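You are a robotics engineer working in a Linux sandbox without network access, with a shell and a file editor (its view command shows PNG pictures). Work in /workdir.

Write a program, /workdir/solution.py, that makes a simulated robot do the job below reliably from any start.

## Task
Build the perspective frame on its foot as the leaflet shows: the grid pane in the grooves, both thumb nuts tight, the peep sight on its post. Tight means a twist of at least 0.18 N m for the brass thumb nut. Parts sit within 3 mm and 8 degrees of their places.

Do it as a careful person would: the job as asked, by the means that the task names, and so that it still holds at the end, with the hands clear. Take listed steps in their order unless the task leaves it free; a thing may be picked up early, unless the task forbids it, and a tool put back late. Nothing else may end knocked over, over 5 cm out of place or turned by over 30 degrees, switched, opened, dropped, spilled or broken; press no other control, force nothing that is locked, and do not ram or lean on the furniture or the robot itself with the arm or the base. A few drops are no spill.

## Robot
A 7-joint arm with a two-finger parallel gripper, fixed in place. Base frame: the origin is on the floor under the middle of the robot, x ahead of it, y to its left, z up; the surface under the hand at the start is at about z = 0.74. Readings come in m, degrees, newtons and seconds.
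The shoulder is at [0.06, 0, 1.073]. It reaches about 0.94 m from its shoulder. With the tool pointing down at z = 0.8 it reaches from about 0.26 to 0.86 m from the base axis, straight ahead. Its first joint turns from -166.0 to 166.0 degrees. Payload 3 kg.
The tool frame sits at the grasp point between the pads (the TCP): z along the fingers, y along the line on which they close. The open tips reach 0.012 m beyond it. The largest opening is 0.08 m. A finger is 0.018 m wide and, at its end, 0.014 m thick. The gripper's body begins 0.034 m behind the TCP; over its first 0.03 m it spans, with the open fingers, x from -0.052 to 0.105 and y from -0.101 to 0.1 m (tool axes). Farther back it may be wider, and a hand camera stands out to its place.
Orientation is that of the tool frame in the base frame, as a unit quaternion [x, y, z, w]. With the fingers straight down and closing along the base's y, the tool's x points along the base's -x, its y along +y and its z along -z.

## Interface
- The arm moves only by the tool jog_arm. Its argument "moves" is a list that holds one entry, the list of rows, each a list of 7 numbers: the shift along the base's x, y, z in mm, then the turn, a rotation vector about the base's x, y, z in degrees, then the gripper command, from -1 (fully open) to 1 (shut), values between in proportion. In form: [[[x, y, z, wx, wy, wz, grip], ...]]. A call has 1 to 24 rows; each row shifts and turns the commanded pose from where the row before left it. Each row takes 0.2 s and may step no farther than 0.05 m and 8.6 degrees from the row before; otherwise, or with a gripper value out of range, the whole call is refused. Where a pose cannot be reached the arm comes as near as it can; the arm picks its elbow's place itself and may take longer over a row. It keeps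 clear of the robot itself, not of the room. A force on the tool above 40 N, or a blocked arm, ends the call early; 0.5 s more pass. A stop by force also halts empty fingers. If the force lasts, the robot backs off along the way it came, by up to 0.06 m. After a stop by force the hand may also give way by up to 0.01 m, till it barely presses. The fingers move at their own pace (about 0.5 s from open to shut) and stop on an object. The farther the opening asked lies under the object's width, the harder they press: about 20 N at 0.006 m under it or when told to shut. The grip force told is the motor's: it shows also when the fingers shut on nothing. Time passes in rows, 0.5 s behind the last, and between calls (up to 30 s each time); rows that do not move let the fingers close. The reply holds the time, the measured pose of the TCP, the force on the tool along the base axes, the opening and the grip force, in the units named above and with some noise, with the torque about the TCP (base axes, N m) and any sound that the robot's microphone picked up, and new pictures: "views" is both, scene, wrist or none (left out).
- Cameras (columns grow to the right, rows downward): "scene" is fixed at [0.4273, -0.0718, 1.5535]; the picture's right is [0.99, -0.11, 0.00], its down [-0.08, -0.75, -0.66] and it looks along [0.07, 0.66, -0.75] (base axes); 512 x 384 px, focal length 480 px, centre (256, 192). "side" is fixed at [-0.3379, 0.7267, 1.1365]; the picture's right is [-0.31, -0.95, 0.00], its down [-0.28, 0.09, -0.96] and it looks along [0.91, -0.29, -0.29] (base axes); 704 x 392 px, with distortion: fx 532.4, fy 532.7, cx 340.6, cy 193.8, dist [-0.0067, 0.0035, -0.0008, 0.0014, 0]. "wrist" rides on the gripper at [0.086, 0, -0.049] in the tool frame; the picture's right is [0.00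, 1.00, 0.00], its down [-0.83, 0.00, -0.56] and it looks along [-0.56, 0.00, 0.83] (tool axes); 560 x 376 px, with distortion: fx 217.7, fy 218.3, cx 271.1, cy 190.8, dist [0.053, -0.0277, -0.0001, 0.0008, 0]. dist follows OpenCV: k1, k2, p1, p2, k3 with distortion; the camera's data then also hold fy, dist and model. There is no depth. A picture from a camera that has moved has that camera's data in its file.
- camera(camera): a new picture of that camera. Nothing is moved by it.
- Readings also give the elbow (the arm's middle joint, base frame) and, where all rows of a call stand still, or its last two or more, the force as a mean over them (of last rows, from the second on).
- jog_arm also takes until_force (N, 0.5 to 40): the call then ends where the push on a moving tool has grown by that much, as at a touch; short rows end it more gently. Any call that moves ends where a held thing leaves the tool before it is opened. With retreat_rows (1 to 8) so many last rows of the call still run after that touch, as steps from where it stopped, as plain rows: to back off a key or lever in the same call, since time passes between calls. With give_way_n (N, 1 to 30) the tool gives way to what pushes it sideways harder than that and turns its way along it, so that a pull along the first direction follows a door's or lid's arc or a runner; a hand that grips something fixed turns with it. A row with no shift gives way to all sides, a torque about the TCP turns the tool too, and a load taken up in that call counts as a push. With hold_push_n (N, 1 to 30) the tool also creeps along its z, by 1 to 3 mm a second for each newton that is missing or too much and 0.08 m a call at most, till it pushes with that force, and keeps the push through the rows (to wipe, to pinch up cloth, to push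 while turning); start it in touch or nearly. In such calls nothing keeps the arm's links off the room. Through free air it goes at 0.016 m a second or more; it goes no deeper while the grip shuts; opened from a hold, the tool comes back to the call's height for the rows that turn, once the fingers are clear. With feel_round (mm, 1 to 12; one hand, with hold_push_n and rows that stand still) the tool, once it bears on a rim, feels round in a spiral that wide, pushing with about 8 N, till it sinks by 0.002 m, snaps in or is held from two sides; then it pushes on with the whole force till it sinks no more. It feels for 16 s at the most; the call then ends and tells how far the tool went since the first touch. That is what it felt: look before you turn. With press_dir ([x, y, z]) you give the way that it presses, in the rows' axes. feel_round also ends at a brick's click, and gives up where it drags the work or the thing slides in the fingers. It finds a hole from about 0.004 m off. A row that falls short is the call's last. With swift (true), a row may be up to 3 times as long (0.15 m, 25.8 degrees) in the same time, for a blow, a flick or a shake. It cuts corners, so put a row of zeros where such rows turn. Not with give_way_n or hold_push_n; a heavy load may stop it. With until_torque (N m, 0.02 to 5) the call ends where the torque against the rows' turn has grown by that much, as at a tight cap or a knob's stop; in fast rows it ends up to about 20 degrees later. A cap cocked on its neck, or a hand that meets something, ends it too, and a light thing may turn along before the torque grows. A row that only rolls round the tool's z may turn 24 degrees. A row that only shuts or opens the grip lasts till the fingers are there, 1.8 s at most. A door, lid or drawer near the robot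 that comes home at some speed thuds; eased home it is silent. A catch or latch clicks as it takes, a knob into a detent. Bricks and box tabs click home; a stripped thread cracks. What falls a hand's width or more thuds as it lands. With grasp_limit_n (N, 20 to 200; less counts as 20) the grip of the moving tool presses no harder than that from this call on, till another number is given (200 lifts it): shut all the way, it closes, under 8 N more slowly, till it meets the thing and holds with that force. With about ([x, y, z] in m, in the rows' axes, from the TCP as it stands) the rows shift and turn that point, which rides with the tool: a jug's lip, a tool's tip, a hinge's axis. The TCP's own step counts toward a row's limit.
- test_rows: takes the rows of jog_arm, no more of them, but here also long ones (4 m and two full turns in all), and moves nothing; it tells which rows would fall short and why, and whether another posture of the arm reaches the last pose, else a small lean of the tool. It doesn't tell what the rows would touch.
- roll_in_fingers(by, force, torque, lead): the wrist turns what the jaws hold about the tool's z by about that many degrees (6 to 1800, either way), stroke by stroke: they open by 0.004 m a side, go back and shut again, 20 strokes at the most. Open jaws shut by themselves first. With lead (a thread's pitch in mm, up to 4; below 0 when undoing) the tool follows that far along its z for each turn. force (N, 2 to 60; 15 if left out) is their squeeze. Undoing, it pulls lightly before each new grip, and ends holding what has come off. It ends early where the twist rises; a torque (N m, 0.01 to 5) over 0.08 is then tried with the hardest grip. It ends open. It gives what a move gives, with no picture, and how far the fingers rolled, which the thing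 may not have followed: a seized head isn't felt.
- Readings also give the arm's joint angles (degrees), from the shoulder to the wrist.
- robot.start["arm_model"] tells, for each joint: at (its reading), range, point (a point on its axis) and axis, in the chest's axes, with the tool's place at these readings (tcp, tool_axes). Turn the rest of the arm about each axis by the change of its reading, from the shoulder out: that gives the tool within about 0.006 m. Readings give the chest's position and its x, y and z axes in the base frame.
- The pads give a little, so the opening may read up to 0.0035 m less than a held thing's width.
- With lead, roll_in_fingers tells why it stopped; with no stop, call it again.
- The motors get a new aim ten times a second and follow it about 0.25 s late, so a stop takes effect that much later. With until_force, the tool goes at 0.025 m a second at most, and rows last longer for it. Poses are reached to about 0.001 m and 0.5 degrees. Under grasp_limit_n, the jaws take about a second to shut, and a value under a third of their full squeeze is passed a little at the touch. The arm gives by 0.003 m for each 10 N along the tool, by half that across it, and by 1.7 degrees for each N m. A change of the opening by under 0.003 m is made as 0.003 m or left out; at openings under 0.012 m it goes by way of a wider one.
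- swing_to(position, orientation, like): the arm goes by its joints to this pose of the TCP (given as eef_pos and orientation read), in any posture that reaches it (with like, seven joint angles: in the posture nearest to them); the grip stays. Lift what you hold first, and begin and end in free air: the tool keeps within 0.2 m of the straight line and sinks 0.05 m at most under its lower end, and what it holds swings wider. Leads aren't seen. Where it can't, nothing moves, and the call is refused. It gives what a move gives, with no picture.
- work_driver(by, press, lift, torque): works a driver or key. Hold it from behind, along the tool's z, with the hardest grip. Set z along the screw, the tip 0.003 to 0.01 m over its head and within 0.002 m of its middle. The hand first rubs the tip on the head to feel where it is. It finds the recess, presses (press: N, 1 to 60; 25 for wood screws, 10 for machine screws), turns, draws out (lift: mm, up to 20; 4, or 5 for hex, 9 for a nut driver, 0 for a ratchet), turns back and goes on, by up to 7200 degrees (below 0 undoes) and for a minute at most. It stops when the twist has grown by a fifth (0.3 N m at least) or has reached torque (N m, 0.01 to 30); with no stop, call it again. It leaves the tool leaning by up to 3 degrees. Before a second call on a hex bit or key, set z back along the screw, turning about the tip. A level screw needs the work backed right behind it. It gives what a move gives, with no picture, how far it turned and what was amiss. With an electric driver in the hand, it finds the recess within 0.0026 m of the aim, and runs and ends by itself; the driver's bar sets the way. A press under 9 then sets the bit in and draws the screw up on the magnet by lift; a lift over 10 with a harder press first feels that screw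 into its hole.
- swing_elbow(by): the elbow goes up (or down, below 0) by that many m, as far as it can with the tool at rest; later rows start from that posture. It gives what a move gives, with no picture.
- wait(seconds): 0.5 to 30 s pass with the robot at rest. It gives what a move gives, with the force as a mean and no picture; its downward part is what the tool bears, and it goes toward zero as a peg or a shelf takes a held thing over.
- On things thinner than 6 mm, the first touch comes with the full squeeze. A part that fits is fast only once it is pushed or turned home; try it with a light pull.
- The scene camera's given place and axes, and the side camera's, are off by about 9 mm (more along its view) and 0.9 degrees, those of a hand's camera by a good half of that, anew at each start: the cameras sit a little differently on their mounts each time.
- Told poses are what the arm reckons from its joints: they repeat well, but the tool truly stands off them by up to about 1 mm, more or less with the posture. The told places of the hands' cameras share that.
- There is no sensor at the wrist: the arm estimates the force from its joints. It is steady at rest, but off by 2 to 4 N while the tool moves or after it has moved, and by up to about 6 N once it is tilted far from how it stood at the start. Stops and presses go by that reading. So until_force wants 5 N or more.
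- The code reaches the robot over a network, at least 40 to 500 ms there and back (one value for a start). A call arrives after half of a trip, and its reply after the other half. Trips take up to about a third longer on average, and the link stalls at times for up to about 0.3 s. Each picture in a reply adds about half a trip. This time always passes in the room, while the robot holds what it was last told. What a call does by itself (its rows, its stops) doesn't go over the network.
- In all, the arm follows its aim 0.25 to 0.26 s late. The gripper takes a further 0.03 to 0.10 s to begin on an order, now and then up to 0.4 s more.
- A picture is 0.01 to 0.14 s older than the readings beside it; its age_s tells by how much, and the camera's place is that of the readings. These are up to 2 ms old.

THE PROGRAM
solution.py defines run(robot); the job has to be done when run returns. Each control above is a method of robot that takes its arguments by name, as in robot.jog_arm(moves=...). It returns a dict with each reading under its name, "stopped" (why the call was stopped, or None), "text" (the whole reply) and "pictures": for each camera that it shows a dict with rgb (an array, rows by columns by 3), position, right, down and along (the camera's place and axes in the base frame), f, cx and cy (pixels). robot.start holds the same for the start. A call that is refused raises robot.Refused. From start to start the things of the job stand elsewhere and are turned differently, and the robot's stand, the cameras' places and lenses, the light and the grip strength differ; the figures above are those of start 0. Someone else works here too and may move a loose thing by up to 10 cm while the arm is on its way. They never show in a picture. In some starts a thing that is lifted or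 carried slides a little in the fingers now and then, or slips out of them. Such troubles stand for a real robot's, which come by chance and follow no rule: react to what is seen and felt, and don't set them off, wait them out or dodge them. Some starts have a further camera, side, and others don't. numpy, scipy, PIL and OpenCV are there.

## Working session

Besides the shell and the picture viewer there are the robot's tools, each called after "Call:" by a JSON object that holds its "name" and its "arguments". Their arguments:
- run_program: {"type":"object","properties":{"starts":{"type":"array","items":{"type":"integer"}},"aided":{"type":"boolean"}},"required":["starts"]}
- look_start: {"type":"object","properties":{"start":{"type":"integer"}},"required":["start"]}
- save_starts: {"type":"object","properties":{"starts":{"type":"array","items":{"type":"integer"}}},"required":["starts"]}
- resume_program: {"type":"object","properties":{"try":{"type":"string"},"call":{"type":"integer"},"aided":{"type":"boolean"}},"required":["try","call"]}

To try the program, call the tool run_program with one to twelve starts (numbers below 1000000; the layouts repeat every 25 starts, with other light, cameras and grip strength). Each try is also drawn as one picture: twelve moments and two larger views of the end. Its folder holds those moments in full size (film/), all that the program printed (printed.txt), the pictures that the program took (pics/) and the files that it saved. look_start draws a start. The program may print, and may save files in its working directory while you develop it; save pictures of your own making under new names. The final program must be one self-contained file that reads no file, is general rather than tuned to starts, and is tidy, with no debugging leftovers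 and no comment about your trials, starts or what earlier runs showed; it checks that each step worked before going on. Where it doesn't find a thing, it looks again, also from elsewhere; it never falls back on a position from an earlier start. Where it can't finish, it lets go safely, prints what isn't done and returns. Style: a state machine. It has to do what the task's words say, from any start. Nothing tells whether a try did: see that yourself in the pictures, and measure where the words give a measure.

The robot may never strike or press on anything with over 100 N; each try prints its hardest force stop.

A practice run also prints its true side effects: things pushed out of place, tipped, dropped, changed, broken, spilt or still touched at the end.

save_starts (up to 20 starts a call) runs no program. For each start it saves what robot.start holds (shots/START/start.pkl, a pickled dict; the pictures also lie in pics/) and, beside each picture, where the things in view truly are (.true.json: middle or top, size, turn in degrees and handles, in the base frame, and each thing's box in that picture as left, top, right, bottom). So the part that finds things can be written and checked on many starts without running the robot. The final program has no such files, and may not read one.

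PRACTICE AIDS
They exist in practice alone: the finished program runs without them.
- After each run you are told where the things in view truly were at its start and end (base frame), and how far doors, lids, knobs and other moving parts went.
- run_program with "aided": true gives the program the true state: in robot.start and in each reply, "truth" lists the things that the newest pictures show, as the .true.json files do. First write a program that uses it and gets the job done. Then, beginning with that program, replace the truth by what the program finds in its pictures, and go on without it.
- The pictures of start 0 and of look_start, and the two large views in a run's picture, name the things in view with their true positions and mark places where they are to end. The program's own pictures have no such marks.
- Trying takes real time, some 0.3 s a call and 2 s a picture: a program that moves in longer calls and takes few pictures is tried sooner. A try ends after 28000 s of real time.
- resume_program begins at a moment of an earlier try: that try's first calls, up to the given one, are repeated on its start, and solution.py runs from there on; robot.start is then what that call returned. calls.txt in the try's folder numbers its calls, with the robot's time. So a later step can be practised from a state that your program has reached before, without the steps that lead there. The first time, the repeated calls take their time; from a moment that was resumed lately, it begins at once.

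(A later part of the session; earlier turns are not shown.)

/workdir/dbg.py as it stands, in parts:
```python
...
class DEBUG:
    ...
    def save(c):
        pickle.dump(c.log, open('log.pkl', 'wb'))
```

```bash
cd /workdir && cat solution.py | sed -n 1,420p
```

```text
import contextlib
import functools
import itertools
import math
import operator

import cv2
import numpy as np
from scipy import ndimage
from scipy.spatial import cKDTree
from scipy.spatial.transform import Rotation

MM = 1e-3
X, Y, Z = np.eye(3)


# --------------------------------------------------------------------------------------
# Poses (4 x 4 matrices, metres) and solids
# --------------------------------------------------------------------------------------
def pose(position=(0, 0, 0), rotation=None):
    matrix = np.eye(4)
    matrix[:3, 3] = position
    if rotation is not None:
        matrix[:3, :3] = rotation
    return matrix


def shift(x=0.0, y=0.0, z=0.0):
    return pose((x, y, z))


def turn(axis, degrees):
    vector = np.asarray(axis, float) * math.radians(degrees)
    return pose(rotation=cv2.Rodrigues(vector)[0])


def inverse(matrix):
    return np.linalg.inv(matrix)


def carry(matrix, points):
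    """Points moved by a pose, or by each of a stack of poses."""
    if matrix.ndim > 2:
        return points @ np.swapaxes(matrix[..., :3, :3], -1, -2) + matrix[..., None, :3, 3]
    return points @ matrix[:3, :3].T + matrix[:3, 3]


def stack(positions, rotation_vectors):
    poses = np.tile(np.eye(4), (len(positions), 1, 1))
    poses[:, :3, :3] = Rotation.from_rotvec(rotation_vectors).as_matrix()
    poses[:, :3, 3] = positions
    return poses


def rotation_vector(rotation):
    return Rotation.from_matrix(rotation[:3, :3]).as_rotvec()


def slant(tools):
    """How far the fingers point away from straight down, in degrees."""
    return np.degrees(np.arccos(np.clip(-tools[..., 2, 2], -1, 1)))


def nudge(matrix, step):
    """The pose shifted by step[:3] and turned by step[3:], both in its own axes."""
    return matrix @ pose(step[:3], cv2.Rodrigues(np.array(step[3:], float))[0])


def offset(first, second):
    """The step that nudges the first pose onto the second."""
    between = inverse(first) @ second
    return np.r_[between[:3, 3], rotation_vector(between)]


def unit(vector):
    return vector / np.maximum(np.linalg.norm(vector, axis=-1, keepdims=True), 1e-12)


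def angle_between(first, second):
    return math.degrees(math.acos(np.clip(unit(first) @ unit(second), -1, 1)))


def ramp(value, low, high):
    return np.clip((value - low) / (high - low), 0, 1)


def rectangle(x0, x1, y0, y1):
    return np.array([[x0, y0], [x1, y0], [x1, y1], [x0, y1]], float)


def centred(width, depth, x=0.0, y=0.0):
    return rectangle(x - width / 2, x + width / 2, y - depth / 2, y + depth / 2)


def ring(diameter, x=0.0, y=0.0, sides=20):
    angles = np.arange(sides) * 2 * np.pi / sides
    return np.c_[x + diameter / 2 * np.cos(angles), y + diameter / 2 * np.sin(angles)]


ALONG_X = pose(rotation=np.c_[Y, Z, X])
ALONG_Y = pose(rotation=np.c_[X, Z, -Y])


class Shape:
    """A rigid thing as convex solids plus the lines that show on it. Sizes are given in mm.

    gloom is the brightness under which edges on it count for less, as they might be mere grain.
    """

    def __init__(self, spacing=2.0, gloom=20):
        self.spacing, self.gloom = spacing, gloom
        self.solids = []
        self.corners = []
        self.lines = []

    def solid(self, outline, low, high, frame=np.eye(4)):
        sides = np.roll(outline, -1, 0) - outline
        outward = unit(np.c_[sides[:, 1], -sides[:, 0], np.zeros(len(sides))])
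        normals = np.vstack([outward, Z, -Z]) @ frame[:3, :3].T
        reach = np.r_[np.sum(outward[:, :2] * outline, 1), high, -low] * MM
        self.solids.append((normals, reach + normals @ frame[:3, 3]))
        corners = np.vstack([np.c_[outline, np.full(len(outline), z)] for z in (low, high)])
        self.corners.append(carry(frame, corners * MM))
        return self

    def line(self, start, end, first, second, frame=np.eye(4), kind=0):
        """A line between two faces. Kind 0 is a crease, 1 shows only in outline, 2 is a dark stroke, 3 a hole's rim."""
        start, end = np.array(start, float), np.array(end, float)
        count = max(1, round(np.linalg.norm(end - start) / self.spacing))
        points = start + (np.arange(count)[:, None] + 0.5) / count * (end - start)
        axes = np.array([unit(end - start), first, second]) @ frame[:3, :3].T
        self.lines.append(np.c_[carry(frame, points * MM), np.tile(np.r_[axes.ravel(), kind], (count, 1))])
        return self

    def mark(self, outline, level, facing=1, frame=np.eye(4), kind=0):
        for start, end in zip(outline, np.roll(outline, -1, 0)):
            self.line((*start, level), (*end, level), facing * Z, facing * Z, frame, kind)
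        return self

    def bore(self, diameter, x, y, low, high, frame=np.eye(4)):
        outline = ring(diameter, x, y, 12)
        return self.mark(outline, high, 1, frame, 3).mark(outline, low, -1, frame, 3)

    def prism(self, outline, low, high, frame=np.eye(4), pieces=None, ends=(True, True)):
        for piece in [outline] if pieces is None else pieces:
            self.solid(piece, low, high, frame)
        following = np.roll(outline, -1, 0)
        sides = following - outline
        outward = unit(np.c_[sides[:, 1], -sides[:, 0], np.zeros(len(sides))])
        for k, (start, end) in enumerate(zip(outline, following)):
            for level, cap, shown in ((low, -Z, ends[0]), (high, Z, ends[1])):
                if shown:
                    self.line((*start, level), (*end, level), outward[k], cap, frame)
            rounded = outward[k] @ outward[k - 1] > 0.8
            self.line((*start, low), (*start, high), outward[k], outward[k - 1], frame, int(rounded))
        return self

    def finish(self):
        table = np.vstack(self.lines) if self.lines else np.zeros((0, 13))
        self.points, self.tangents, self.first, self.second = (table[:, k:k + 3] for k in (0, 3, 6, 9))
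        self.kinds = table[:, 12].astype(int)
        self.hull = np.vstack(self.corners) if self.corners else self.points
        self.middle = (self.hull.min(0) + self.hull.max(0)) / 2
        self.radius = np.linalg.norm(self.hull - self.middle, axis=1).max()
        return self

    def blocks(self, eye, points, margin=0.25 * MM):
        """Which of the points this shape hides from the eye (both in the shape's own axes)."""
        hidden = np.zeros(len(points), bool)
        rays = points - eye
        along = np.clip(rays @ (self.middle - eye) / np.sum(rays * rays, 1), 0, 1)
        near = np.flatnonzero(np.linalg.norm(eye + along[:, None] * rays - self.middle, axis=1) < self.radius + abs(margin))
        if not len(near):
            return hidden
        for normals, reach in self.solids:
            slope = rays[near] @ normals.T
            slope[np.abs(slope) < 1e-12] = 1e-12
            meet = (reach - margin - normals @ eye) / slope
            enter = np.where(slope < 0, meet, 0).max(1)
            leave = np.where(slope > 0, meet, 1).min(1)
            hidden[near] |= enter < leave
        return hidden

    def holds(self, points, margin=0.0):
        """Which of the points (in the shape's own axes) lie inside it, or within the margin of it."""
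        inside = np.zeros(points.shape[:-1], bool)
        for normals, reach in self.solids:
            inside |= (points @ normals.T - reach).max(-1) < margin
        return inside

    def skin(self, spacing, depth=0.0):
        """Points spread over the surface, moved inward by depth."""
        found = []
        for (normals, reach), corners in zip(self.solids, self.corners):
            low, high = corners.min(0) + depth, corners.max(0) - depth
            steps = [np.linspace(a, b, max(2, math.ceil((b - a) / spacing) + 1)) for a, b in zip(low, high)]
            grid = np.stack(np.meshgrid(*steps), -1).reshape(-1, 3)
            beyond = grid @ normals.T - reach + depth
            outmost = beyond.max(1)
            near = np.abs(outmost) < spacing / 2
            grid = grid[near] - normals[beyond[near].argmax(1)] * outmost[near, None]
            found.append(grid[(grid @ normals.T - reach + depth).max(1) < 0.3 * MM])
        return np.vstack(found)


class Relief:
    """The height of things over the table, on a millimetre grid in the board's axes."""

    SIZE = np.array([1200, 900])

    def __init__(self, board, things):
        self.back = inverse(board)
        self.heights = np.zeros(self.SIZE, np.float32)
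        self.layers = {0: self.heights}
        for shape, place in things:
            for solid, corners in zip(shape.solids, shape.corners):
                self.add(*solid, corners, self.back @ place)

    def cells(self, points):
        return np.clip(np.rint(points[..., :2] / MM + self.SIZE / 2).astype(int), 0, self.SIZE - 1)

    def add(self, normals, reach, corners, place):
        cells = self.cells(carry(place, corners))
        low, high = cells.min(0), cells.max(0) + 1
        normals = normals @ place[:3, :3].T
        xs, ys = ((np.arange(low[k], high[k]) - self.SIZE[k] / 2) * MM for k in (0, 1))
        top, bottom = np.full((len(xs), len(ys)), np.inf), -np.inf
        for (x, y, z), limit in zip(normals, reach + normals @ place[:3, 3]):
            level = (limit - x * xs[:, None] - y * ys) / math.copysign(max(abs(z), 1e-6), z)
            top, bottom = (np.minimum(top, level), bottom) if math.copysign(1, z) > 0 else (top, np.maximum(bottom, level))
        patch = self.heights[low[0]:high[0], low[1]:high[1]]
        patch[:] = np.where(top > bottom, np.maximum(patch, top), patch)

    def gaps(self, points, berth=0):
        """How high points lie over whatever stands within berth (mm) of them."""
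        if berth not in self.layers:
            form = cv2.MORPH_ELLIPSE if berth < 12 else cv2.MORPH_RECT
            self.layers[berth] = cv2.dilate(self.heights, cv2.getStructuringElement(form, (2 * berth + 1,) * 2))
        points = carry(self.back, points)
        cells = self.cells(points)
        return points[..., 2] - self.layers[berth][cells[..., 0], cells[..., 1]]

    def settle(self, places, points):
        """The poses raised or lowered until the points (in their axes) just touch what is under them."""
        places = places.copy()
        places[..., 2, 3] -= self.gaps(carry(places, points)).min(-1)
        return places


# --------------------------------------------------------------------------------------
# The kit. Board axes: x along its length, y away from the robot, z up from the table (mm)
# --------------------------------------------------------------------------------------
TABLE_HEIGHT = 0.74
BOARD_SIZE = (680, 310)
BOARD_TOP = 12
FOOT_SIZE = (240, 190)
FOOT_TOP = 36
ROD_X, ROD_Y, ROD_TOP = 90, 60, 178
ROD_TIP = 9.5 * MM
MORTISE_Y, MORTISE_DEPTH = -68, 14
SILL_FLOOR = 12
STILE_HEIGHT = 110
STILE_BORE = -2.5
RAIL_HEIGHT = 12
POST_SHOULDER = 60.5
PANE_SIZE = (163, 3.6, 109)
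GRID_SQUARES, GRID_PITCH = np.array([6, 4]), 24
HALF_TURN = turn(Z, 180)


def spot(x, y, z, heading=0.0):
    return shift(x * MM, y * MM, z * MM) @ turn(Z, heading)


def board_shape():
    shape = Shape(10).prism(centred(*BOARD_SIZE), 0, BOARD_TOP)
    shape.solid(centred(176, 22, 240, 90), BOARD_TOP, 30).solid(centred(34, 26, 200, 0), BOARD_TOP, 28.5)
    for x, y in itertools.product((1, -1), repeat=2):
        shape.solid(centred(30, 8, x * 113, y * 99.5), BOARD_TOP, 21)
        shape.solid(centred(8, 30, x * 124.5, y * 88), BOARD_TOP, 21)
    for x in (183, 247):
        shape.solid(ring(6, x, -86, 8), BOARD_TOP, 17)
    for y in (-50, 50):
        shape.solid(ring(6, -305, y, 8), BOARD_TOP, 48)
    return shape.finish()


def foot_shape():
    shape = Shape(4).prism(centred(*FOOT_SIZE), 16, FOOT_TOP, ends=(False, True))
    shape.mark(centred(18.8, 10.8, 0, MORTISE_Y), FOOT_TOP).mark(rectangle(-110, -20, -83, -67), FOOT_TOP)
    for side in (1, -1):
        shape.prism(ring(6, side * ROD_X, ROD_Y, 16), FOOT_TOP, ROD_TOP, ends=(False, False))
    return shape.finish()


def room_shape():
    """The leaflet, leaning back behind the board, and the wall behind it."""
    leaflet = np.array([[174, 0], [330, 0], [330, 272], [318, 272]], float)
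    return Shape().solid(leaflet, -215, 215, ALONG_X).solid(rectangle(-700, 700, 330, 500), 0, 900).finish()


def sill_shape():
    section = np.array([[-13.4, 0], [13.4, 0], [13.4, 18], [11, 18], [9.4, SILL_FLOOR],
                        [-9.4, SILL_FLOOR], [-11, 18], [-13.4, 18]])
    pieces = [rectangle(-13.4, 13.4, 0, SILL_FLOOR), section[1:5], section[[5, 6, 7, 0]]]
    shape = Shape(2.5).prism(section, -108, 108, ALONG_X, pieces)
    for side in (1, -1):
        shape.bore(7, side * ROD_X, 0, 0, SILL_FLOOR)
    return shape.finish()


def rail_shape():
    shape = Shape(2.5).prism(centred(216, 18), 0, RAIL_HEIGHT)
    for side in (1, -1):
        shape.bore(7, side * ROD_X, 0, 0, RAIL_HEIGHT)
    return shape.finish()


def stile_shape():
    section = np.array([[-11.5, -9], [11.5, -9], [11.5, -2.5], [5.5, -2.5], [5.5, 2.5], [11.5, 2.5],
                        [11.5, 9], [-11.5, 9]])
    pieces = [rectangle(-11.5, 5.5, -9, 9), rectangle(0, 11.5, -9, -2.5), rectangle(0, 11.5, 2.5, 9)]
    return Shape().prism(section, 0, STILE_HEIGHT, pieces=pieces).bore(7, STILE_BORE, 0, 0, STILE_HEIGHT).finish()


def pane_shape():
    shape = Shape(3).prism(centred(*PANE_SIZE[:2]), 0, PANE_SIZE[2])
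    for face in (1, -1):
        for x in range(-72, 73, 24):
            shape.line((x, face, 6.5), (x, face, 102.5), face * Y, face * Y, kind=2)
        for z in np.arange(6.5, 103, 24):
            shape.line((-72, face, z), (72, face, z), face * Y, face * Y, kind=2)
    return shape.finish()


def nut_shape():
    shape = Shape(1.5).prism(ring(28, sides=14), 4, 14).prism(ring(14, sides=14), 0, 4, ends=(True, False))
    return shape.bore(6.6, 0, 0, 0, 14).finish()


def post_shape():
    return Shape().prism(centred(18, 10), 0, POST_SHOULDER).prism(centred(11, 6), POST_SHOULDER, 70.5).finish()


def sight_shape():
    shape = Shape(1.5, 6).prism(centred(20, 14), 0, 16).prism(ring(30, 0, 29, 28), -2.5, 2.5, ALONG_Y)
    return shape.bore(7, 0, 29, -2.5, 2.5, ALONG_Y).finish()


class Kind:
    """What is known of one sort of part.

    rests: the turns that lay it on one of its steady sides. twins: the turns that leave it unchanged.
    grips: for the jaws, (closing axis, width, points to close on), in mm.
    close_up: the shape to look for from between the fingers, if that is another.
    lookalikes: moves that change its outline so little that a fit may stick on the wrong one.
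    """

    def __init__(self, name, shape, colour, rests, twins, grips, close_up=None, lookalikes=()):
        self.name, self.shape, self.colour, self.grips = name, shape, colour, grips
        self.close_up = close_up or shape
        self.rests = [np.eye(4)] + [turn(axis, degrees) for axis, degrees in rests]
        middle = pose(shape.middle)
        self.lookalikes = [middle @ move @ inverse(middle) for move in lookalikes]
        self.twins = [np.eye(4)] + [middle @ turn(axis, degrees) @ inverse(middle) for axis, degrees in twins]
        self.skin = shape.skin(4 * MM)
        core = shape.skin(2 * MM, 1.6 * MM)
        self.core = core[np.random.default_rng(0).permutation(len(core))[:60]]

    def levelled(self, place):
        """The place turned about the part's middle until it lies on the nearest steady side."""
        ups = [place[:3, :3] @ (rest @ twin)[2, :3] for rest in self.rests for twin in self.twins]
        up = max(ups, key=lambda direction: direction[2])
        centre = pose(carry(place, self.shape.middle))
        return centre @ turn(unit(np.cross(up, Z)), angle_between(up, Z)) @ inverse(centre) @ place


ON_ANY_SIDE = [(X, 90), (X, -90), (Y, 90), (Y, -90)]
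ANY_WAY_ROUND = [(X, 180), (Y, 180), (Z, 180)]
ALONG_A_BAR = (0, 28.5, 50, 72, 96)
ENDWISE = [shift(x * MM) for x in (4, -4, 8, -8)]
SILL = Kind("sill", sill_shape(), "wood", [(X, 90), (X, -90), (X, 180)], [(Z, 180)],
            [(Y, 26.8, [(x, 0, 12) for x in ALONG_A_BAR]), (Z, 18, [(x, 0, 9) for x in ALONG_A_BAR])], lookalikes=ENDWISE)
RAIL = Kind("head rail", rail_shape(), "wood", [(X, 90), (X, -90), (X, 180)], ANY_WAY_ROUND,
            [(axis, width, [(x, 0, 6) for x in ALONG_A_BAR]) for axis, width in ((Y, 18), (Z, 12))], lookalikes=ENDWISE)
STILE = Kind("stile", stile_shape(), "wood", ON_ANY_SIDE, [(X, 180)],
             [(axis, width, [(0, 0, z) for z in (98, 80, 55)]) for axis, width in ((X, 23), (Y, 18))], lookalikes=[HALF_TURN])
PANE = Kind("grid pane", pane_shape(), "grid", [(X, 90)], ANY_WAY_ROUND,
            [(Y, 3.6, [(x, 0, 99) for x in (8, 30, 50, 58, 70)])],
            Shape(0.8).prism(centred(*PANE_SIZE[:2]), 0, PANE_SIZE[2]).finish())
NUT = Kind("thumb nut", nut_shape(), "brass", [(X, 90), (X, -90), (X, 180)], [(Z, k * 360 / 14) for k in range(1, 14)],
           [(axis, 27.3, [(0, 0, 10)]) for axis in (X, Y)])
POST = Kind("post", post_shape(), "wood", ON_ANY_SIDE, [(Z, 180)],
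            [(axis, width, [(0, 0, z) for z in (51, 38, 20)]) for axis, width in ((X, 18), (Y, 10))])
SIGHT = Kind("peep sight", sight_shape(), "black", [(X, 99), (X, -99), (Y, 80), (Y, -80), (Y, 90)], [(Z, 180)],
             [(Y, 14, [(0, 0, 10)]), (Y, 5, [(0, 0, 30)]), (X, 20, [(0, 0, 7)]), (X, 30, [(0, 0, 29)])])
BOARD, FOOT, ROOM = board_shape(), foot_shape(), room_shape()
HOLDERS = {STILE: [spot(-302.5, 50, BOARD_TOP), spot(-302.5, -50, BOARD_TOP)],
           PANE: [spot(240, 90, 16)], POST: [spot(200, 0, 16)]}


class Seat:
    """A part's place in the foot's axes.

    The part goes in from depth mm above it, is safe to let go after entry mm, and is pressed home with press
    newtons. It is steered by its bottom at first, and by a point guide mm higher once it is well in.
    """

    def __init__(self, name, kind, place, depth, entry=14, press=8, guide=0):
        self.name, self.kind, self.place, self.press = name, kind, place, press
        self.depth, self.entry, self.guide = depth * MM, entry * MM, guide * MM

    def course(self, height, lean=0.0):
        """The part's pose at this height over the seat, leaning towards the robot by lean degrees."""
        entering = (5 * MM, 12 * MM) if self.kind is PANE else (ROD_TIP, 3 * ROD_TIP)
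        pivot = shift(*self.place[:2, 3], self.place[2, 3] + height + self.guide * ramp(self.depth - height, *entering))
        return pivot @ turn(X, lean) @ inverse(pivot) @ shift(z=height) @ self.place

    def holds(self, place, reach=2.5 * MM, rise=2.5 * MM):
        """Whether a part at this place (in the foot's axes) is in the seat, or no more than rise above it."""
```

```bash
cd /workdir && python3 - <<'E'
from PIL import Image, ImageDraw
ids=[169,172,174,177,182,198,205,207,209]
W,H=560,376
s=Image.new('RGB',(W*3,H*3))
for i,k in enumerate(ids):
    im=Image.open(f'runs/039_start514/pics/{k:03d}_wrist.png').convert('RGB')
    ImageDraw.Draw(im).text((5,5),str(k),fill=(255,0,0))
    s.paste(im,((i%3)*W,(i//3)*H))
s.save('/tmp/s514b.png')
E
head -c 600 runs/039_start514/calls.txt; wc -l runs/039_start514/calls.txt
```

```text
1 0.2 s camera
2 5.9 s swing_to
3 6.9 s jog_arm
4 9.7 s swing_to
5 10.6 s jog_arm
6 14.0 s swing_to
7 14.9 s jog_arm
8 17.4 s swing_to
9 18.4 s jog_arm
10 20.5 s swing_to
11 21.5 s jog_arm
12 23.4 s swing_to
13 24.4 s jog_arm
14 27.4 s swing_to
15 28.6 s jog_arm
16 30.9 s swing_to
17 31.9 s jog_arm
18 34.5 s swing_to
19 35.5 s jog_arm
20 66.8 s jog_arm
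21 73.4 s swing_to
22 74.6 s jog_arm
23 75.6 s jog_arm
24 77.0 s jog_arm
25 78.7 s jog_arm
26 80.1 s jog_arm
27 82.7 s jog_arm
28 83.7 s jog_arm
29 85.8 s jog_arm
30 92.7 s swing_to
31 94.9 s jog_arm
32 95.9 s jog_arm
33 97.3 s jog_arm
34 99.5 s317 runs/039_start514/calls.txt
```

View /tmp/s514b.png

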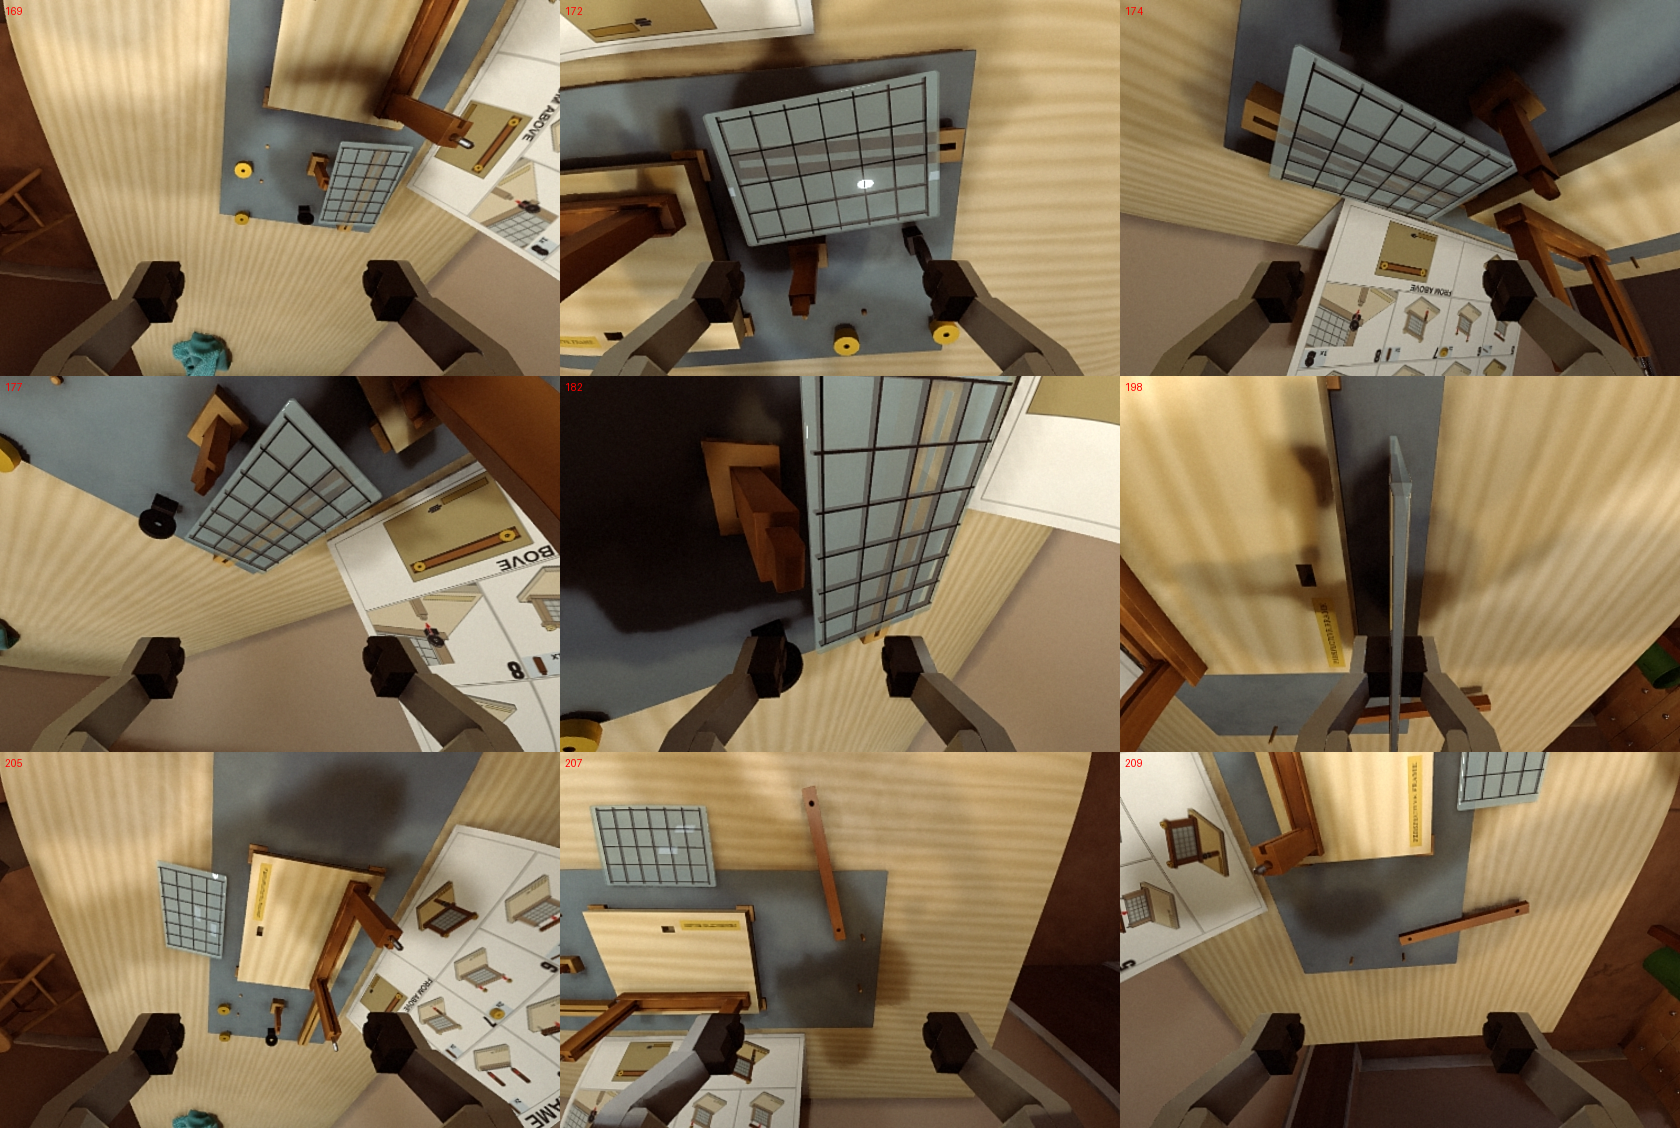

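```bash
cd /workdir && wc -l src/*.py && grep -n "^class \|^def \|    def " src/e_*.py src/f_*.py src/d_*.py && sed -n 150,200p runs/039_start514/calls.txt | tr '\n' ';'
```

```text
   247 src/a_geometry.py
   230 src/b_models.py
   477 src/c_vision.py
   166 src/d_arm.py
   423 src/e_plan.py
   728 src/f_job.py
  2271 total
src/e_plan.py:19:def finger_points(opening):
src/e_plan.py:23:class Grasps:
src/e_plan.py:29:    def __init__(self, kind):
src/e_plan.py:41:        def met(outline, beyond):
src/e_plan.py:65:def pinches():
src/e_plan.py:90:def easiest(efforts):
src/e_plan.py:95:def withdrawal(tool):
src/e_plan.py:100:class Planner:
src/e_plan.py:103:    def __init__(self, linkage, bench, part=None, seat=None):
src/e_plan.py:109:    def effort(self, tools, lift):
src/e_plan.py:122:    def hand_clear(self, tools, opening):
src/e_plan.py:126:    def open_to(self, tool, place, width, spares=(18, 12, 7)):
src/e_plan.py:142:    def within_reach(self, tool):
src/e_plan.py:150:    def free(self, tools, cloud, berth):
src/e_plan.py:153:    def route(self, start, joints, goal, opening, load):
src/e_plan.py:178:    def viewpoints(self, point, count, seen_from=()):
src/e_plan.py:195:    def lift(self, place):
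src/e_plan.py:199:    def seatings(self, holds):
src/e_plan.py:218:    def leans(self):
src/e_plan.py:225:    def seating(self, hold, width, joints=None):
src/e_plan.py:238:    def seating_efforts(self):
src/e_plan.py:243:    def pickings(self, place, further, rolls):
src/e_plan.py:264:    def direct_picking(self, place):
src/e_plan.py:275:    def parking_places(self):
src/e_plan.py:287:    def detour(self, places):
src/e_plan.py:293:    def promise(self):
src/e_plan.py:305:    def parkings(self, hold, width):
src/e_plan.py:334:    def parking(self, hold, width):
src/e_plan.py:346:    def standing(self, hold):
src/e_plan.py:358:    def sinks(self, places):
src/e_plan.py:363:    def pinching(self, place):
src/e_plan.py:382:    def dragging(self, place):
src/e_plan.py:399:    def indirect_picking(self, place, to_beat):
src/e_plan.py:415:    def picking(self, place, may_park):
src/f_job.py:22:class Setback(Exception):
src/f_job.py:26:class NoWay(Setback):
src/f_job.py:30:class Part:
src/f_job.py:36:    def __init__(self, kind):
src/f_job.py:43:class Bench:
src/f_job.py:46:    def __init__(self):
src/f_job.py:50:    def things(self, without=None):
src/f_job.py:54:    def move_foot(self, foot):
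src/f_job.py:61:def apart(shape, first, second):
src/f_job.py:66:class Job:
src/f_job.py:69:    def __init__(self, robot):
src/f_job.py:82:    def run(self):
src/f_job.py:98:    def planner(self, part=None):
src/f_job.py:104:    def check_hold(self):
src/f_job.py:115:    def count_pick(self):
src/f_job.py:120:    def expect(self, arrived):
src/f_job.py:126:    def travel(self, goal, opening=None):
src/f_job.py:147:    def set_down(self, tool, opening):
src/f_job.py:156:    def let_go(self, opening):
src/f_job.py:161:    def aim(self, height, aside=(0, 0)):
src/f_job.py:163:        def leaning(lean):
src/f_job.py:169:    def height(self):
src/f_job.py:172:    def astray(self):
src/f_job.py:176:    def lower(self, bottom=-4 * MM):
src/f_job.py:188:    def wiggle(self, sink=3 * MM):
src/f_job.py:196:    def feel(self):
src/f_job.py:201:    def look(self):
src/f_job.py:208:    def look_from_afar(self):
src/f_job.py:212:    def look_from(self, tools):
src/f_job.py:222:    def look_round(self):
src/f_job.py:235:    def overview(self, rise):
src/f_job.py:244:    def recognise(self, part, pictures, bar=SURE):
src/f_job.py:271:    def search(self, part, pictures, bar):
src/f_job.py:282:    def locate(self, pictures):
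src/f_job.py:291:    def measure_hold(self, picture, suspect=False):
src/f_job.py:295:        def fitted(slip):
src/f_job.py:318:    def pane_has_slid(self):
src/f_job.py:333:    def measure_foot(self, picture):
src/f_job.py:345:    def survey(self):
src/f_job.py:369:    def review(self):
src/f_job.py:381:    def choose(self):
src/f_job.py:405:    def find(self):
src/f_job.py:415:    def pick(self):
src/f_job.py:457:    def pinch(self):
src/f_job.py:487:    def drag(self):
src/f_job.py:504:    def refit(self, picture):
src/f_job.py:517:    def examine(self):
src/f_job.py:528:    def carry(self):
src/f_job.py:549:    def park(self):
src/f_job.py:558:    def regrip(self):
src/f_job.py:584:    def insert(self):
src/f_job.py:589:    def press(self):
src/f_job.py:614:    def slot(self):
src/f_job.py:619:        def tipped(height, inward, raised, aside=0.0, askew=0.0):
src/f_job.py:624:        def shaking(rows):
src/f_job.py:647:    def tighten(self):
src/f_job.py:674:    def inspect(self):
src/f_job.py:689:    def recover(self):
src/f_job.py:709:    def finish(self):
src/f_job.py:725:def run(robot):
src/d_arm.py:14:def about(axis, angles):
src/d_arm.py:19:def roll_bend_roll(rotations):
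src/d_arm.py:25:class Linkage:
src/d_arm.py:28:    def __init__(self, start):
src/d_arm.py:33:    def forward(self, joints):
src/d_arm.py:46:    def solve(self, tools, swivel=0.0):
src/d_arm.py:73:    def strain(self, joints, stretch):
src/d_arm.py:80:    def posture(self, tools):
src/d_arm.py:94:class Arm:
src/d_arm.py:101:    def __init__(self, robot):
src/d_arm.py:107:    def read(self, reply):
src/d_arm.py:118:    def follow(self, way, **options):
src/d_arm.py:138:    def move(self, goal, pace=ROW_SHIFT, **options):
src/d_arm.py:141:    def rest(self, rows=1, **options):
src/d_arm.py:144:    def grip(self, opening):
src/d_arm.py:148:    def swing(self, goal, before, after):
src/d_arm.py:161:def between(start, goal, pace):
150 377.1 s jog_arm;151 382.9 s jog_arm;152 388.4 s jog_arm;153 389.3 s jog_arm;154 391.9 s jog_arm;155 393.9 s jog_arm;156 398.3 s swing_to;157 404.0 s jog_arm;158 405.5 s jog_arm;159 407.4 s jog_arm;160 408.5 s jog_arm;161 409.9 s jog_arm;162 411.1 s jog_arm;163 412.1 s jog_arm;164 413.2 s jog_arm;165 413.8 s jog_arm;166 415.8 s jog_arm;167 421.0 s swing_to;168 422.4 s jog_arm;169 423.3 s jog_arm;170 426.1 s swing_to;171 427.1 s jog_arm;172 430.5 s swing_to;173 431.4 s jog_arm;174 433.9 s swing_to;175 434.9 s jog_arm;176 437.1 s swing_to;177 438.2 s jog_arm;178 439.9 s swing_to;179 440.9 s jog_arm;180 443.9 s swing_to;181 444.9 s jog_arm;182 447.3 s swing_to;183 448.2 s jog_arm;184 450.9 s swing_to;185 451.9 s jog_arm;186 466.3 s swing_to;187 467.3 s jog_arm;188 473.9 s swing_to;189 474.9 s jog_arm;190 480.9 s swing_to;191 481.8 s jog_arm;192 485.9 s jog_arm;193 491.4 s swing_to;194 492.3 s jog_arm;195 495.1 s swing_to;196 496.1 s jog_arm;197 499.4 s swing_to;198 500.4 s jog_arm;199 502.9 s swing_to;200 503.9 s jog_arm;
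```

```bash
cd /workdir && cat src/f_job.py | head -420
```

```text
# --------------------------------------------------------------------------------------
# The job, as a state machine. Each state does one thing, checks it, and names the next state
# --------------------------------------------------------------------------------------
OVERVIEW = [(-110, -70, 250, 10, 0), (-250, -110, 250, 90, 12), (-130, -40, 250, 175, 0), (0, -70, 240, 235, 18),
            (70, -40, 240, 180, 12), (280, -100, 240, 165, 0), (230, -120, 240, 90, 15), (0, -130, 240, 90, -18),
            (130, -90, 240, 10, 0)]
RINGS = [(1, 0, 0), (1.5, -70, 20), (1.25, 40, -25), (0.7, -130, 0)]
HUNCH, FAINT, FOUND, SURE = 0.25, 0.38, 0.48, 0.58
STEPS, TRIES, PICKS, FAULTS, ROLLS = 320, 8, 12, 4, 16
TWIST, LEAST_TWIST = 0.25, 0.22
ENTRY = 14 * MM
SEATED = 2 * MM
NUT_GRIP = 16.5 * MM
LOOSE_GRIP = 13 * MM
HOLD_DOUBT = np.r_[np.array([0.18, 0.3, 0.34]) * MM, np.radians([0.3, 0.4, 0.1])]
SLIDE = np.r_[np.array([2, 0, 2]) * MM, np.radians([0.5, 4, 0.2])]
SUPPORT = operator.attrgetter("support")


class Setback(Exception):
    """A step did not go as it should."""


class NoWay(Setback):
    """The hand cannot get there."""


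class Part:
    """place is None while the part is in the hand or not found. merit tells how well the pictures bear the place out.

    steepest is the greatest slant of the hand with which it may be seated, misses are where pinching it failed.
    """

    def __init__(self, kind):
        self.kind = kind
        self.place = self.seat = None
        self.pictures, self.merit, self.confirmed = [], 0.0, False
        self.steepest, self.misses = 90.0, []


class Bench:
    """Where everything is believed to be."""

    def __init__(self):
        self.board = self.foot = None
        self.parts = [Part(kind) for kind in (PANE, SILL, RAIL, STILE, STILE, POST, NUT, NUT, SIGHT)]

    def things(self, without=None):
        things = [(BOARD, self.board), (FOOT, self.foot), (ROOM, self.board)]
        return things + [(part.kind.shape, part.place) for part in self.parts if part is not without and part.place is not None]

    def move_foot(self, foot):
        for part in self.parts:
            if part.seat:
                part.place = foot @ inverse(self.foot) @ part.place
        self.foot = foot


def apart(shape, first, second):
    """How far any corner of the shape moves from one place to the other."""
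    return np.linalg.norm(carry(first, shape.hull) - carry(second, shape.hull), axis=1).max()


class Job:
    """hold is the tool's pose in the axes of the part that it holds, grasp the same as it was first felt or seen."""

    def __init__(self, robot):
        self.robot = robot
        self.mishaps = (Setback, robot.Refused, ValueError, cv2.error)
        self.arm = Arm(robot)
        self.bench = Bench()
        self.seats = leaflet_steps()
        self.mount, self.scene_camera, self.pale = CAMERA_MOUNT, None, None
        self.seat = self.part = self.origin = None
        self.hold = self.grasp = self.width = self.doubt = None
        self.twin = self.lean = self.release = None
        self.furthest = self.tries = self.picks = self.faults = self.rounds = 0
        self.trouble = "it took too many steps"

    def run(self):
        state = self.survey
        state = DEBUG.resume(self) or state  # DEBUG
        for _ in range(STEPS):
            DEBUG.state(self, state)  # DEBUG
            try:
                state = state()
            except self.mishaps as setback:
                DEBUG.setback(setback)  # DEBUG
                self.trouble, self.tries, state = str(setback), self.tries + 1, self.recover
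            if state is None or self.tries >= TRIES:
                break
            if DEBUG.late(): break  # DEBUG
        self.finish()

    # ---- moving ----
    def planner(self, part=None):
        planner = Planner(self.arm.linkage, self.bench, part, self.seat)
        if self.hold is not None:
            planner.slack = SLACKS[-1]
        return planner

    def check_hold(self):
        arm = self.arm
        if self.hold is None or (abs(arm.opening - self.width) < 1.5 * MM and "left the tool" not in arm.stopped):
            return
        arm.rest(3)
        self.width, self.faults = arm.opening, FAULTS
        if arm.opening > 1.5 * MM:
            raise Setback(f"the {self.part.kind.name} turned in the fingers")
        self.hold = None
        raise Setback(f"the {self.part.kind.name} slipped out of the fingers")

    def count_pick(self):
        self.picks += 1
        if self.picks > PICKS:
            raise Setback(f"{self.seat.name} does not go into place")

    def expect(self, arrived):
        why = self.arm.stopped
        self.check_hold()
        if not arrived:
            raise Setback(f"the hand was stopped: {why}")

    def travel(self, goal, opening=None):
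        """Takes the hand, and what it holds, to the goal over everything in the way. An empty hand arrives with the opening."""
        arm = self.arm
        if opening is not None and opening < arm.opening - 1 * MM:
            arm.grip(opening)
        load = np.zeros((0, 3)) if self.hold is None else carry(inverse(self.hold), self.part.kind.skin)
        way, over = offset(arm.pose, goal), None
        if np.linalg.norm(way[:3]) > 12 * MM or np.linalg.norm(way[3:]) > 0.1:
            start = arm.aim
            route = self.planner().route(start, arm.joints, goal, round(arm.opening, 3), load)
            if route is None:
                raise NoWay("there is no free way for the hand")
            top, over, *postures = route
            if top is not start:
                self.expect(arm.move(top))
            self.expect(arm.swing(over, *postures))
        if over is not goal:
            self.expect(arm.move(goal) if self.hold is None else arm.move(goal, until_force=14))
        if opening is not None and opening > arm.opening + 1 * MM:
            arm.grip(opening)

    def set_down(self, tool, opening):
        """Lowers the held part until it bears on something or the tool is at this pose, and lets it go."""
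        self.travel(shift(z=APPROACH) @ tool)
        for way, force in ((8 * MM, 9), (0, 6)):
            if not self.arm.move(shift(z=way) @ tool, until_force=force):
                break
        self.check_hold()
        self.let_go(opening)

    def let_go(self, opening):
        self.hold = None
        self.arm.grip(opening)
        self.expect(self.arm.move(pose(withdrawal(self.arm.pose) * APPROACH) @ self.arm.aim))

    def aim(self, height, aside=(0, 0)):
        """The tool pose that puts the held part this high over its seat, leaning no more than the arm's reach calls for."""
        def leaning(lean):
            return self.bench.foot @ shift(*aside) @ self.seat.course(height, lean) @ self.twin @ self.hold

        stretches = self.arm.linkage.solve(np.array([leaning(self.lean), leaning(0)]))[1]
        return leaning(np.interp(FULL_STRETCH - 0.8 * MM, stretches, [self.lean, 0]))

    def height(self):
        return (self.arm.pose - self.aim(0))[2, 3]

    def astray(self):
        """How far the hand stands beside the part's course, along the foot's axes."""
        return np.abs((self.arm.pose - self.aim(self.height()))[:3, 3] @ self.bench.foot[:3, :2])

    def lower(self, bottom=-4 * MM):
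        """Lowers the part along its course, slowly where it may meet something. True if it met nothing."""
        top, slow = self.height(), self.seat.depth - ENTRY
        heights = np.r_[np.arange(top, slow, -2 * MM), np.arange(min(top, slow), 6 * MM, -5 * MM),
                        np.arange(min(top, slow, 6 * MM), bottom, -2 * MM)][1:]
        heights = np.r_[heights[heights > bottom], bottom]
        free = all(self.arm.follow([self.aim(height) for height in stretch], until_force=force)
                   for stretch, force in ((heights[heights >= slow], 5), (heights[heights < slow], 8)))
        self.check_hold()
        DEBUG.err(self, 'lowered')  # DEBUG
        return free

    def wiggle(self, sink=3 * MM):
        """Works the part to and fro over the spot that it is aimed at, while it sinks a little."""
        heights = self.height() - np.linspace(0.8 * MM, sink, 23)
        way = [self.aim(height, 1.7 * MM * math.sin(row * np.pi / 2) * turn(Z, 23 * row)[:2, 0])
               for row, height in enumerate(heights)]
        self.expect(self.arm.follow(way))
        DEBUG.err(self, 'wiggled')  # DEBUG

    def feel(self):
        self.arm.rest(3, hold_push_n=self.seat.press, feel_round=2, press_dir=[0, 0, -1])
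        DEBUG.err(self, 'felt')  # DEBUG

    # ---- looking ----
    def look(self):
        self.arm.rest(views="wrist")
        picture = Picture(self.arm.reply["pictures"]["wrist"], self.arm, self.mount)
        DEBUG.picture(self)  # DEBUG
        self.check_hold()
        return picture

    def look_from_afar(self):
        DEBUG.calls += 1  # DEBUG
        return Picture(self.robot.camera(camera="scene")["pictures"]["scene"])

    def look_from(self, tools):
        pictures = []
        for tool in tools:
            with contextlib.suppress(NoWay):
                self.travel(tool, FULL_OPENING)
                pictures.append(self.look())
        if len(pictures) < 2:
            raise Setback("the camera cannot get a good view")
        return pictures

    def look_round(self):
        """Pictures of all sides from high over where the hand stands."""
        arm, pictures = self.arm, []
        over = shift(*arm.pose[:2, 3], TABLE_HEIGHT + 0.42)
        self.expect(arm.move(pose(over[:3, 3], arm.pose[:3, :3]), until_force=15))
        for heading in range(0, 360, 90):
            tool = over @ turn(Z, heading) @ POINTING_DOWN
            joints, strain = arm.linkage.posture(tool)
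            if np.isfinite(strain[0]):
                self.expect(arm.swing(tool, arm.joints, joints[0]))
                pictures.append(self.look())
        return pictures

    def overview(self, rise):
        """Pictures of the whole bench; from other places each time that it has been looked over in vain."""
        wider, back, twist = RINGS[self.rounds % len(RINGS)]
        self.rounds += 1
        planner = self.planner()
        views = [self.bench.board @ spot(x * wider, y + back, z + rise, heading + twist) @ turn(Y, pitch) @ POINTING_DOWN
                 for x, y, z, heading, pitch in OVERVIEW]
        return self.look_from([view[0] for view in map(planner.within_reach, views) if view])

    def recognise(self, part, pictures, bar=SURE):
        """Whether the pictures surely show the part where it was, in a free holder or on its course into the seat.

        Its place is kept if it has more merit than the bar.
        """
        bench, kind, seat = self.bench, part.kind, self.seat
        things = bench.things(part)
        taken = np.array([place[:3, 3] for _, place in things])
        guesses = [bench.board @ holder for holder in HOLDERS.get(kind, ())]
        guesses = [guess for guess in guesses if np.linalg.norm(taken - guess[:3, 3], axis=1).min() > 0.02]
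        if part.place is not None:
            guesses.append(part.place)
        if part is self.part:
            guesses += [bench.foot @ seat.course(height) @ turn(Y, cocked) for height in np.arange(0, seat.depth, 4 * MM)
                        for cocked in ((0, 2, -2, 4, -4) if kind in (SILL, RAIL) else (0,))]
            guesses += pane_places(pictures) if kind is PANE else []
        search = Search(pictures, kind, self.pale, things, bench.board)
        best = search.expected(guesses)
        if best and part is self.part:
            other = search.expected([best.place @ move for move in kind.lookalikes])
            DEBUG.say('  lookalike', other and '%.2f against %.2f' % (other.merit, best.merit))  # DEBUG
            best = other if other and other.merit > best.merit + 0.04 else best
        DEBUG.say('  guess', kind.name, best and ('%.2f %.2f' % (best.merit, best.support), DEBUG.where(best.place, kind)))  # DEBUG
        part.pictures, part.merit = pictures, best.merit if best else 0.0
        part.place = best.place if part.merit > bar else None
        return part.merit > SURE

    def search(self, part, pictures, bar):
        """Whether the pictures show the part anywhere, with at least this merit."""
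        bench = self.bench
        fit = None if part.kind is PANE else Search(pictures, part.kind, self.pale, bench.things(part), bench.board).best()
        DEBUG.say('  search', part.kind.name, fit and ('%.2f' % fit.merit, DEBUG.where(fit.place, part.kind)))  # DEBUG
        if fit and part.place is not None:
            bar = part.merit + 0.2 * ramp(np.linalg.norm(carry(fit.place - part.place, part.kind.shape.middle)), 0, 0.06)
        if fit and fit.merit > bar:
            part.place, part.merit = fit.place, fit.merit
        return part.place is not None

    def locate(self, pictures):
        """Finds all loose parts anew: first those that are where they are expected, then the others, longest first."""
        loose = sorted((part for part in self.bench.parts if not part.seat), key=lambda part: part is self.part)
        missing = [part for part in loose if not self.recognise(part, pictures)]
        for part in self.bench.parts:
            part.confirmed = False
            if part in missing and not self.search(part, pictures, HUNCH if part is self.part else FOUND):
                self.recognise(part, pictures, HUNCH)

    def measure_hold(self, picture, suspect=False):
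        """Finds in the picture just how the part sits in the fingers. False if it has slid; a suspect needs less proof."""
        kind, tool, things = self.part.kind, picture.tool, self.bench.things()

        def fitted(slip):
            guess = tool @ slip @ inverse(self.grasp)
            return Fit([picture], kind.shape, guess, self.doubt + SLIDE, things, (6, 4, 3, 2, 1.5, 1.5), tool)

        steady = slid = Fit([picture], kind.close_up, tool @ inverse(self.grasp), self.doubt, things, (3, 2, 1.5, 1.5), tool)
        if kind is not PANE:
            slid = fitted(np.eye(4))
            if slid.support < 0.55:
                other = max((fitted(spot(x, 0, z) @ turn(Y, pitch)) for x, z in ((0, 0), (4, 0), (-4, 0), (0, 4), (0, 8))
                             for pitch in (0, 5, -5, 11, -11, 18, -18, 27, -27)), key=SUPPORT)
                DEBUG.say('  other %.2f' % other.support, DEBUG.step(offset(tool, other.place @ self.grasp)))  # DEBUG
                slid = other if other.support > slid.support + 0.15 else slid
        proof = max(0.4, steady.support + (0.06 if suspect else 0.2))
        moved = slid.support > proof and apart(kind.shape, slid.place, steady.place) > 1.2 * MM
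        DEBUG.say('  hold %.2f' % steady.support, DEBUG.step(offset(tool, steady.place @ self.grasp)), 'slid %.2f' % slid.support, DEBUG.step(offset(tool, slid.place @ self.grasp)), 'SLID' * bool(moved))  # DEBUG
        self.hold = inverse((slid if moved else steady).place) @ tool
        DEBUG.fit(picture, [(kind.shape, tool @ inverse(self.hold))])  # DEBUG
        if moved:
            self.grasp, self.faults = self.hold, self.faults + 1
        elif steady.support < 0.3 and kind.colour == "wood":
            self.faults = FAULTS
        return not moved and self.faults < FAULTS

    def pane_has_slid(self):
        """Whether the scene camera, which sees the held pane from the side, shows it elsewhere than it should be."""
        if self.scene_camera is None or self.picks > PICKS // 2:
            return False
        tool, things = self.arm.pose, self.bench.things()
        picture = self.look_from_afar()
        picture.camera, picture.screens = self.scene_camera, [(PALM, tool), (finger_shape(0.004, 1.5), tool)]
        place = tool @ inverse(self.hold)
        guesses = [tool @ shift(z=z * MM) @ turn(Y, pitch) @ inverse(self.hold)
                   for z in (0, 6, 12) for pitch in (0, 4, -4, 8, -8, 12, -12, 17, -17, 23, -23)]
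        steady = Fit([picture], PANE.shape, place, HOLD_DOUBT * 4, things, (2, 1.5, 1.5), tool)
        slid = max((Fit([picture], PANE.shape, guess, HOLD_DOUBT + SLIDE, things, frame=tool) for guess in guesses), key=SUPPORT)
        DEBUG.say('  scene steady %.2f best %.2f n%.0f' % (steady.support, slid.support, slid.amount), DEBUG.step(offset(tool, slid.place @ self.hold)))  # DEBUG
        return slid.amount > 25 and slid.support > steady.support + 0.1 and apart(PANE.shape, slid.place, place) > 6 * MM

    def measure_foot(self, picture):
        bench = self.bench
        screens = [thing for thing in bench.things() if thing[0] is not FOOT]
        if self.hold is not None:
            screens.append((self.part.kind.shape, picture.tool @ inverse(self.hold)))
        fit = Fit([picture], FOOT, bench.foot, spread(0.6, 0.3, 0.05, 0.1), screens, (3, 2, 1.5, 1.5), picture.tool)
        DEBUG.say('  foot %.2f %.0f' % (fit.support, fit.amount), DEBUG.step(offset(bench.foot @ self.seat.place, fit.place @ self.seat.place)))  # DEBUG
        DEBUG.fit(picture, [(FOOT, fit.place)])  # DEBUG
        if fit.support > 0.5:
            bench.move_foot(fit.place)

    # ---- states ----
    def survey(self):
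        """Finds the board from afar, then the foot and the parts from above."""
        arm, bench = self.arm, self.bench
        scene = self.look_from_afar()
        rough = find_board([scene], arm.linkage.shoulder)
        if rough is None or self.tries % 2:
            rough = find_board([scene, *self.look_round()], arm.linkage.shoulder)
        if rough is None:
            raise Setback("the parts board is nowhere to be seen")
        bench.board = bench.foot = rough
        pictures = self.overview(0)
        closer = find_board(pictures, arm.linkage.shoulder)
        self.mount, bench.board, bench.foot, support = calibrate(pictures, rough if closer is None else closer)
        if support < 0.6:
            raise Setback("the board and the foot are not clear to see")
        DEBUG.B = bench.board  # DEBUG
        DEBUG.say('calibration %.2f' % support, DEBUG.step(offset(CAMERA_MOUNT, self.mount)))  # DEBUG
        self.pale = pale_wood(pictures, bench.foot)
        self.locate(pictures)
        self.scene_camera = align(scene, bench.things(), bench.board @ inverse(rough) @ scene.camera)
        DEBUG.say('scene', self.scene_camera is not None)  # DEBUG
        self.rounds = 0
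        return self.choose

    def review(self):
        """Looks the bench over again, since a part that fell or was moved may have disturbed others."""
        pictures = self.overview(50)
        for part in self.bench.parts:
            if part.kind is POST:
                part.seat = None
        self.locate(pictures)
        if self.part.place is None:
            raise Setback(f"the {self.part.kind.name} is nowhere to be seen")
        self.part.merit = 0.0
        return self.choose

    def choose(self):
        """Takes up the first step of the leaflet that is not done, with the part that is nearest to it."""
        bench = self.bench
        seat = next((seat for seat in self.seats if seat not in [part.seat for part in bench.parts]), None)
        if seat is None:
            return None
        if self.seats.index(seat) > self.furthest:
            self.furthest = self.seats.index(seat)
            self.tries = self.picks = self.rounds = 0
        if seat is not self.seat:
            target = (bench.foot @ seat.place)[:3, 3]
            self.seat, self.lean = seat, None
            self.part = min((part for part in bench.parts if part.kind is seat.kind and not part.seat),
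                            key=lambda part: np.inf if part.place is None else np.linalg.norm(part.place[:3, 3] - target))
        part = self.part
        if part.place is None:
            return self.review
        if part.merit < SURE:
            return self.find
        if part.kind is not NUT and seat.holds(inverse(bench.foot) @ part.place):
            part.seat = seat
            return self.choose
        return self.pick

    def find(self):
        """Looks for the part from close by where it is believed to be."""
        part, before = self.part, self.part.place
        pictures = self.look_from(self.planner().viewpoints(carry(before, part.kind.shape.middle), 3))
        if not self.recognise(part, pictures, FAINT) and not self.search(part, pictures, FOUND):
            raise Setback(f"the {part.kind.name} is not where it seemed to be")
        if part.merit > SURE or np.linalg.norm(carry(part.place - before, part.kind.shape.middle)) < 0.04:
            part.merit, part.confirmed, self.rounds = 1.0, True, 0
        return self.choose

    def pick(self):
        """Grasps the part. One that is already on its way into the seat is not lifted."""
        arm, bench, part, seat = self.arm, self.bench, self.part, self.seat
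        kind, planner = part.kind, self.planner(part)
        self.count_pick()
        on_course = seat.holds(inverse(bench.foot) @ part.place, 4 * MM, seat.depth - 0.5 * MM)
```

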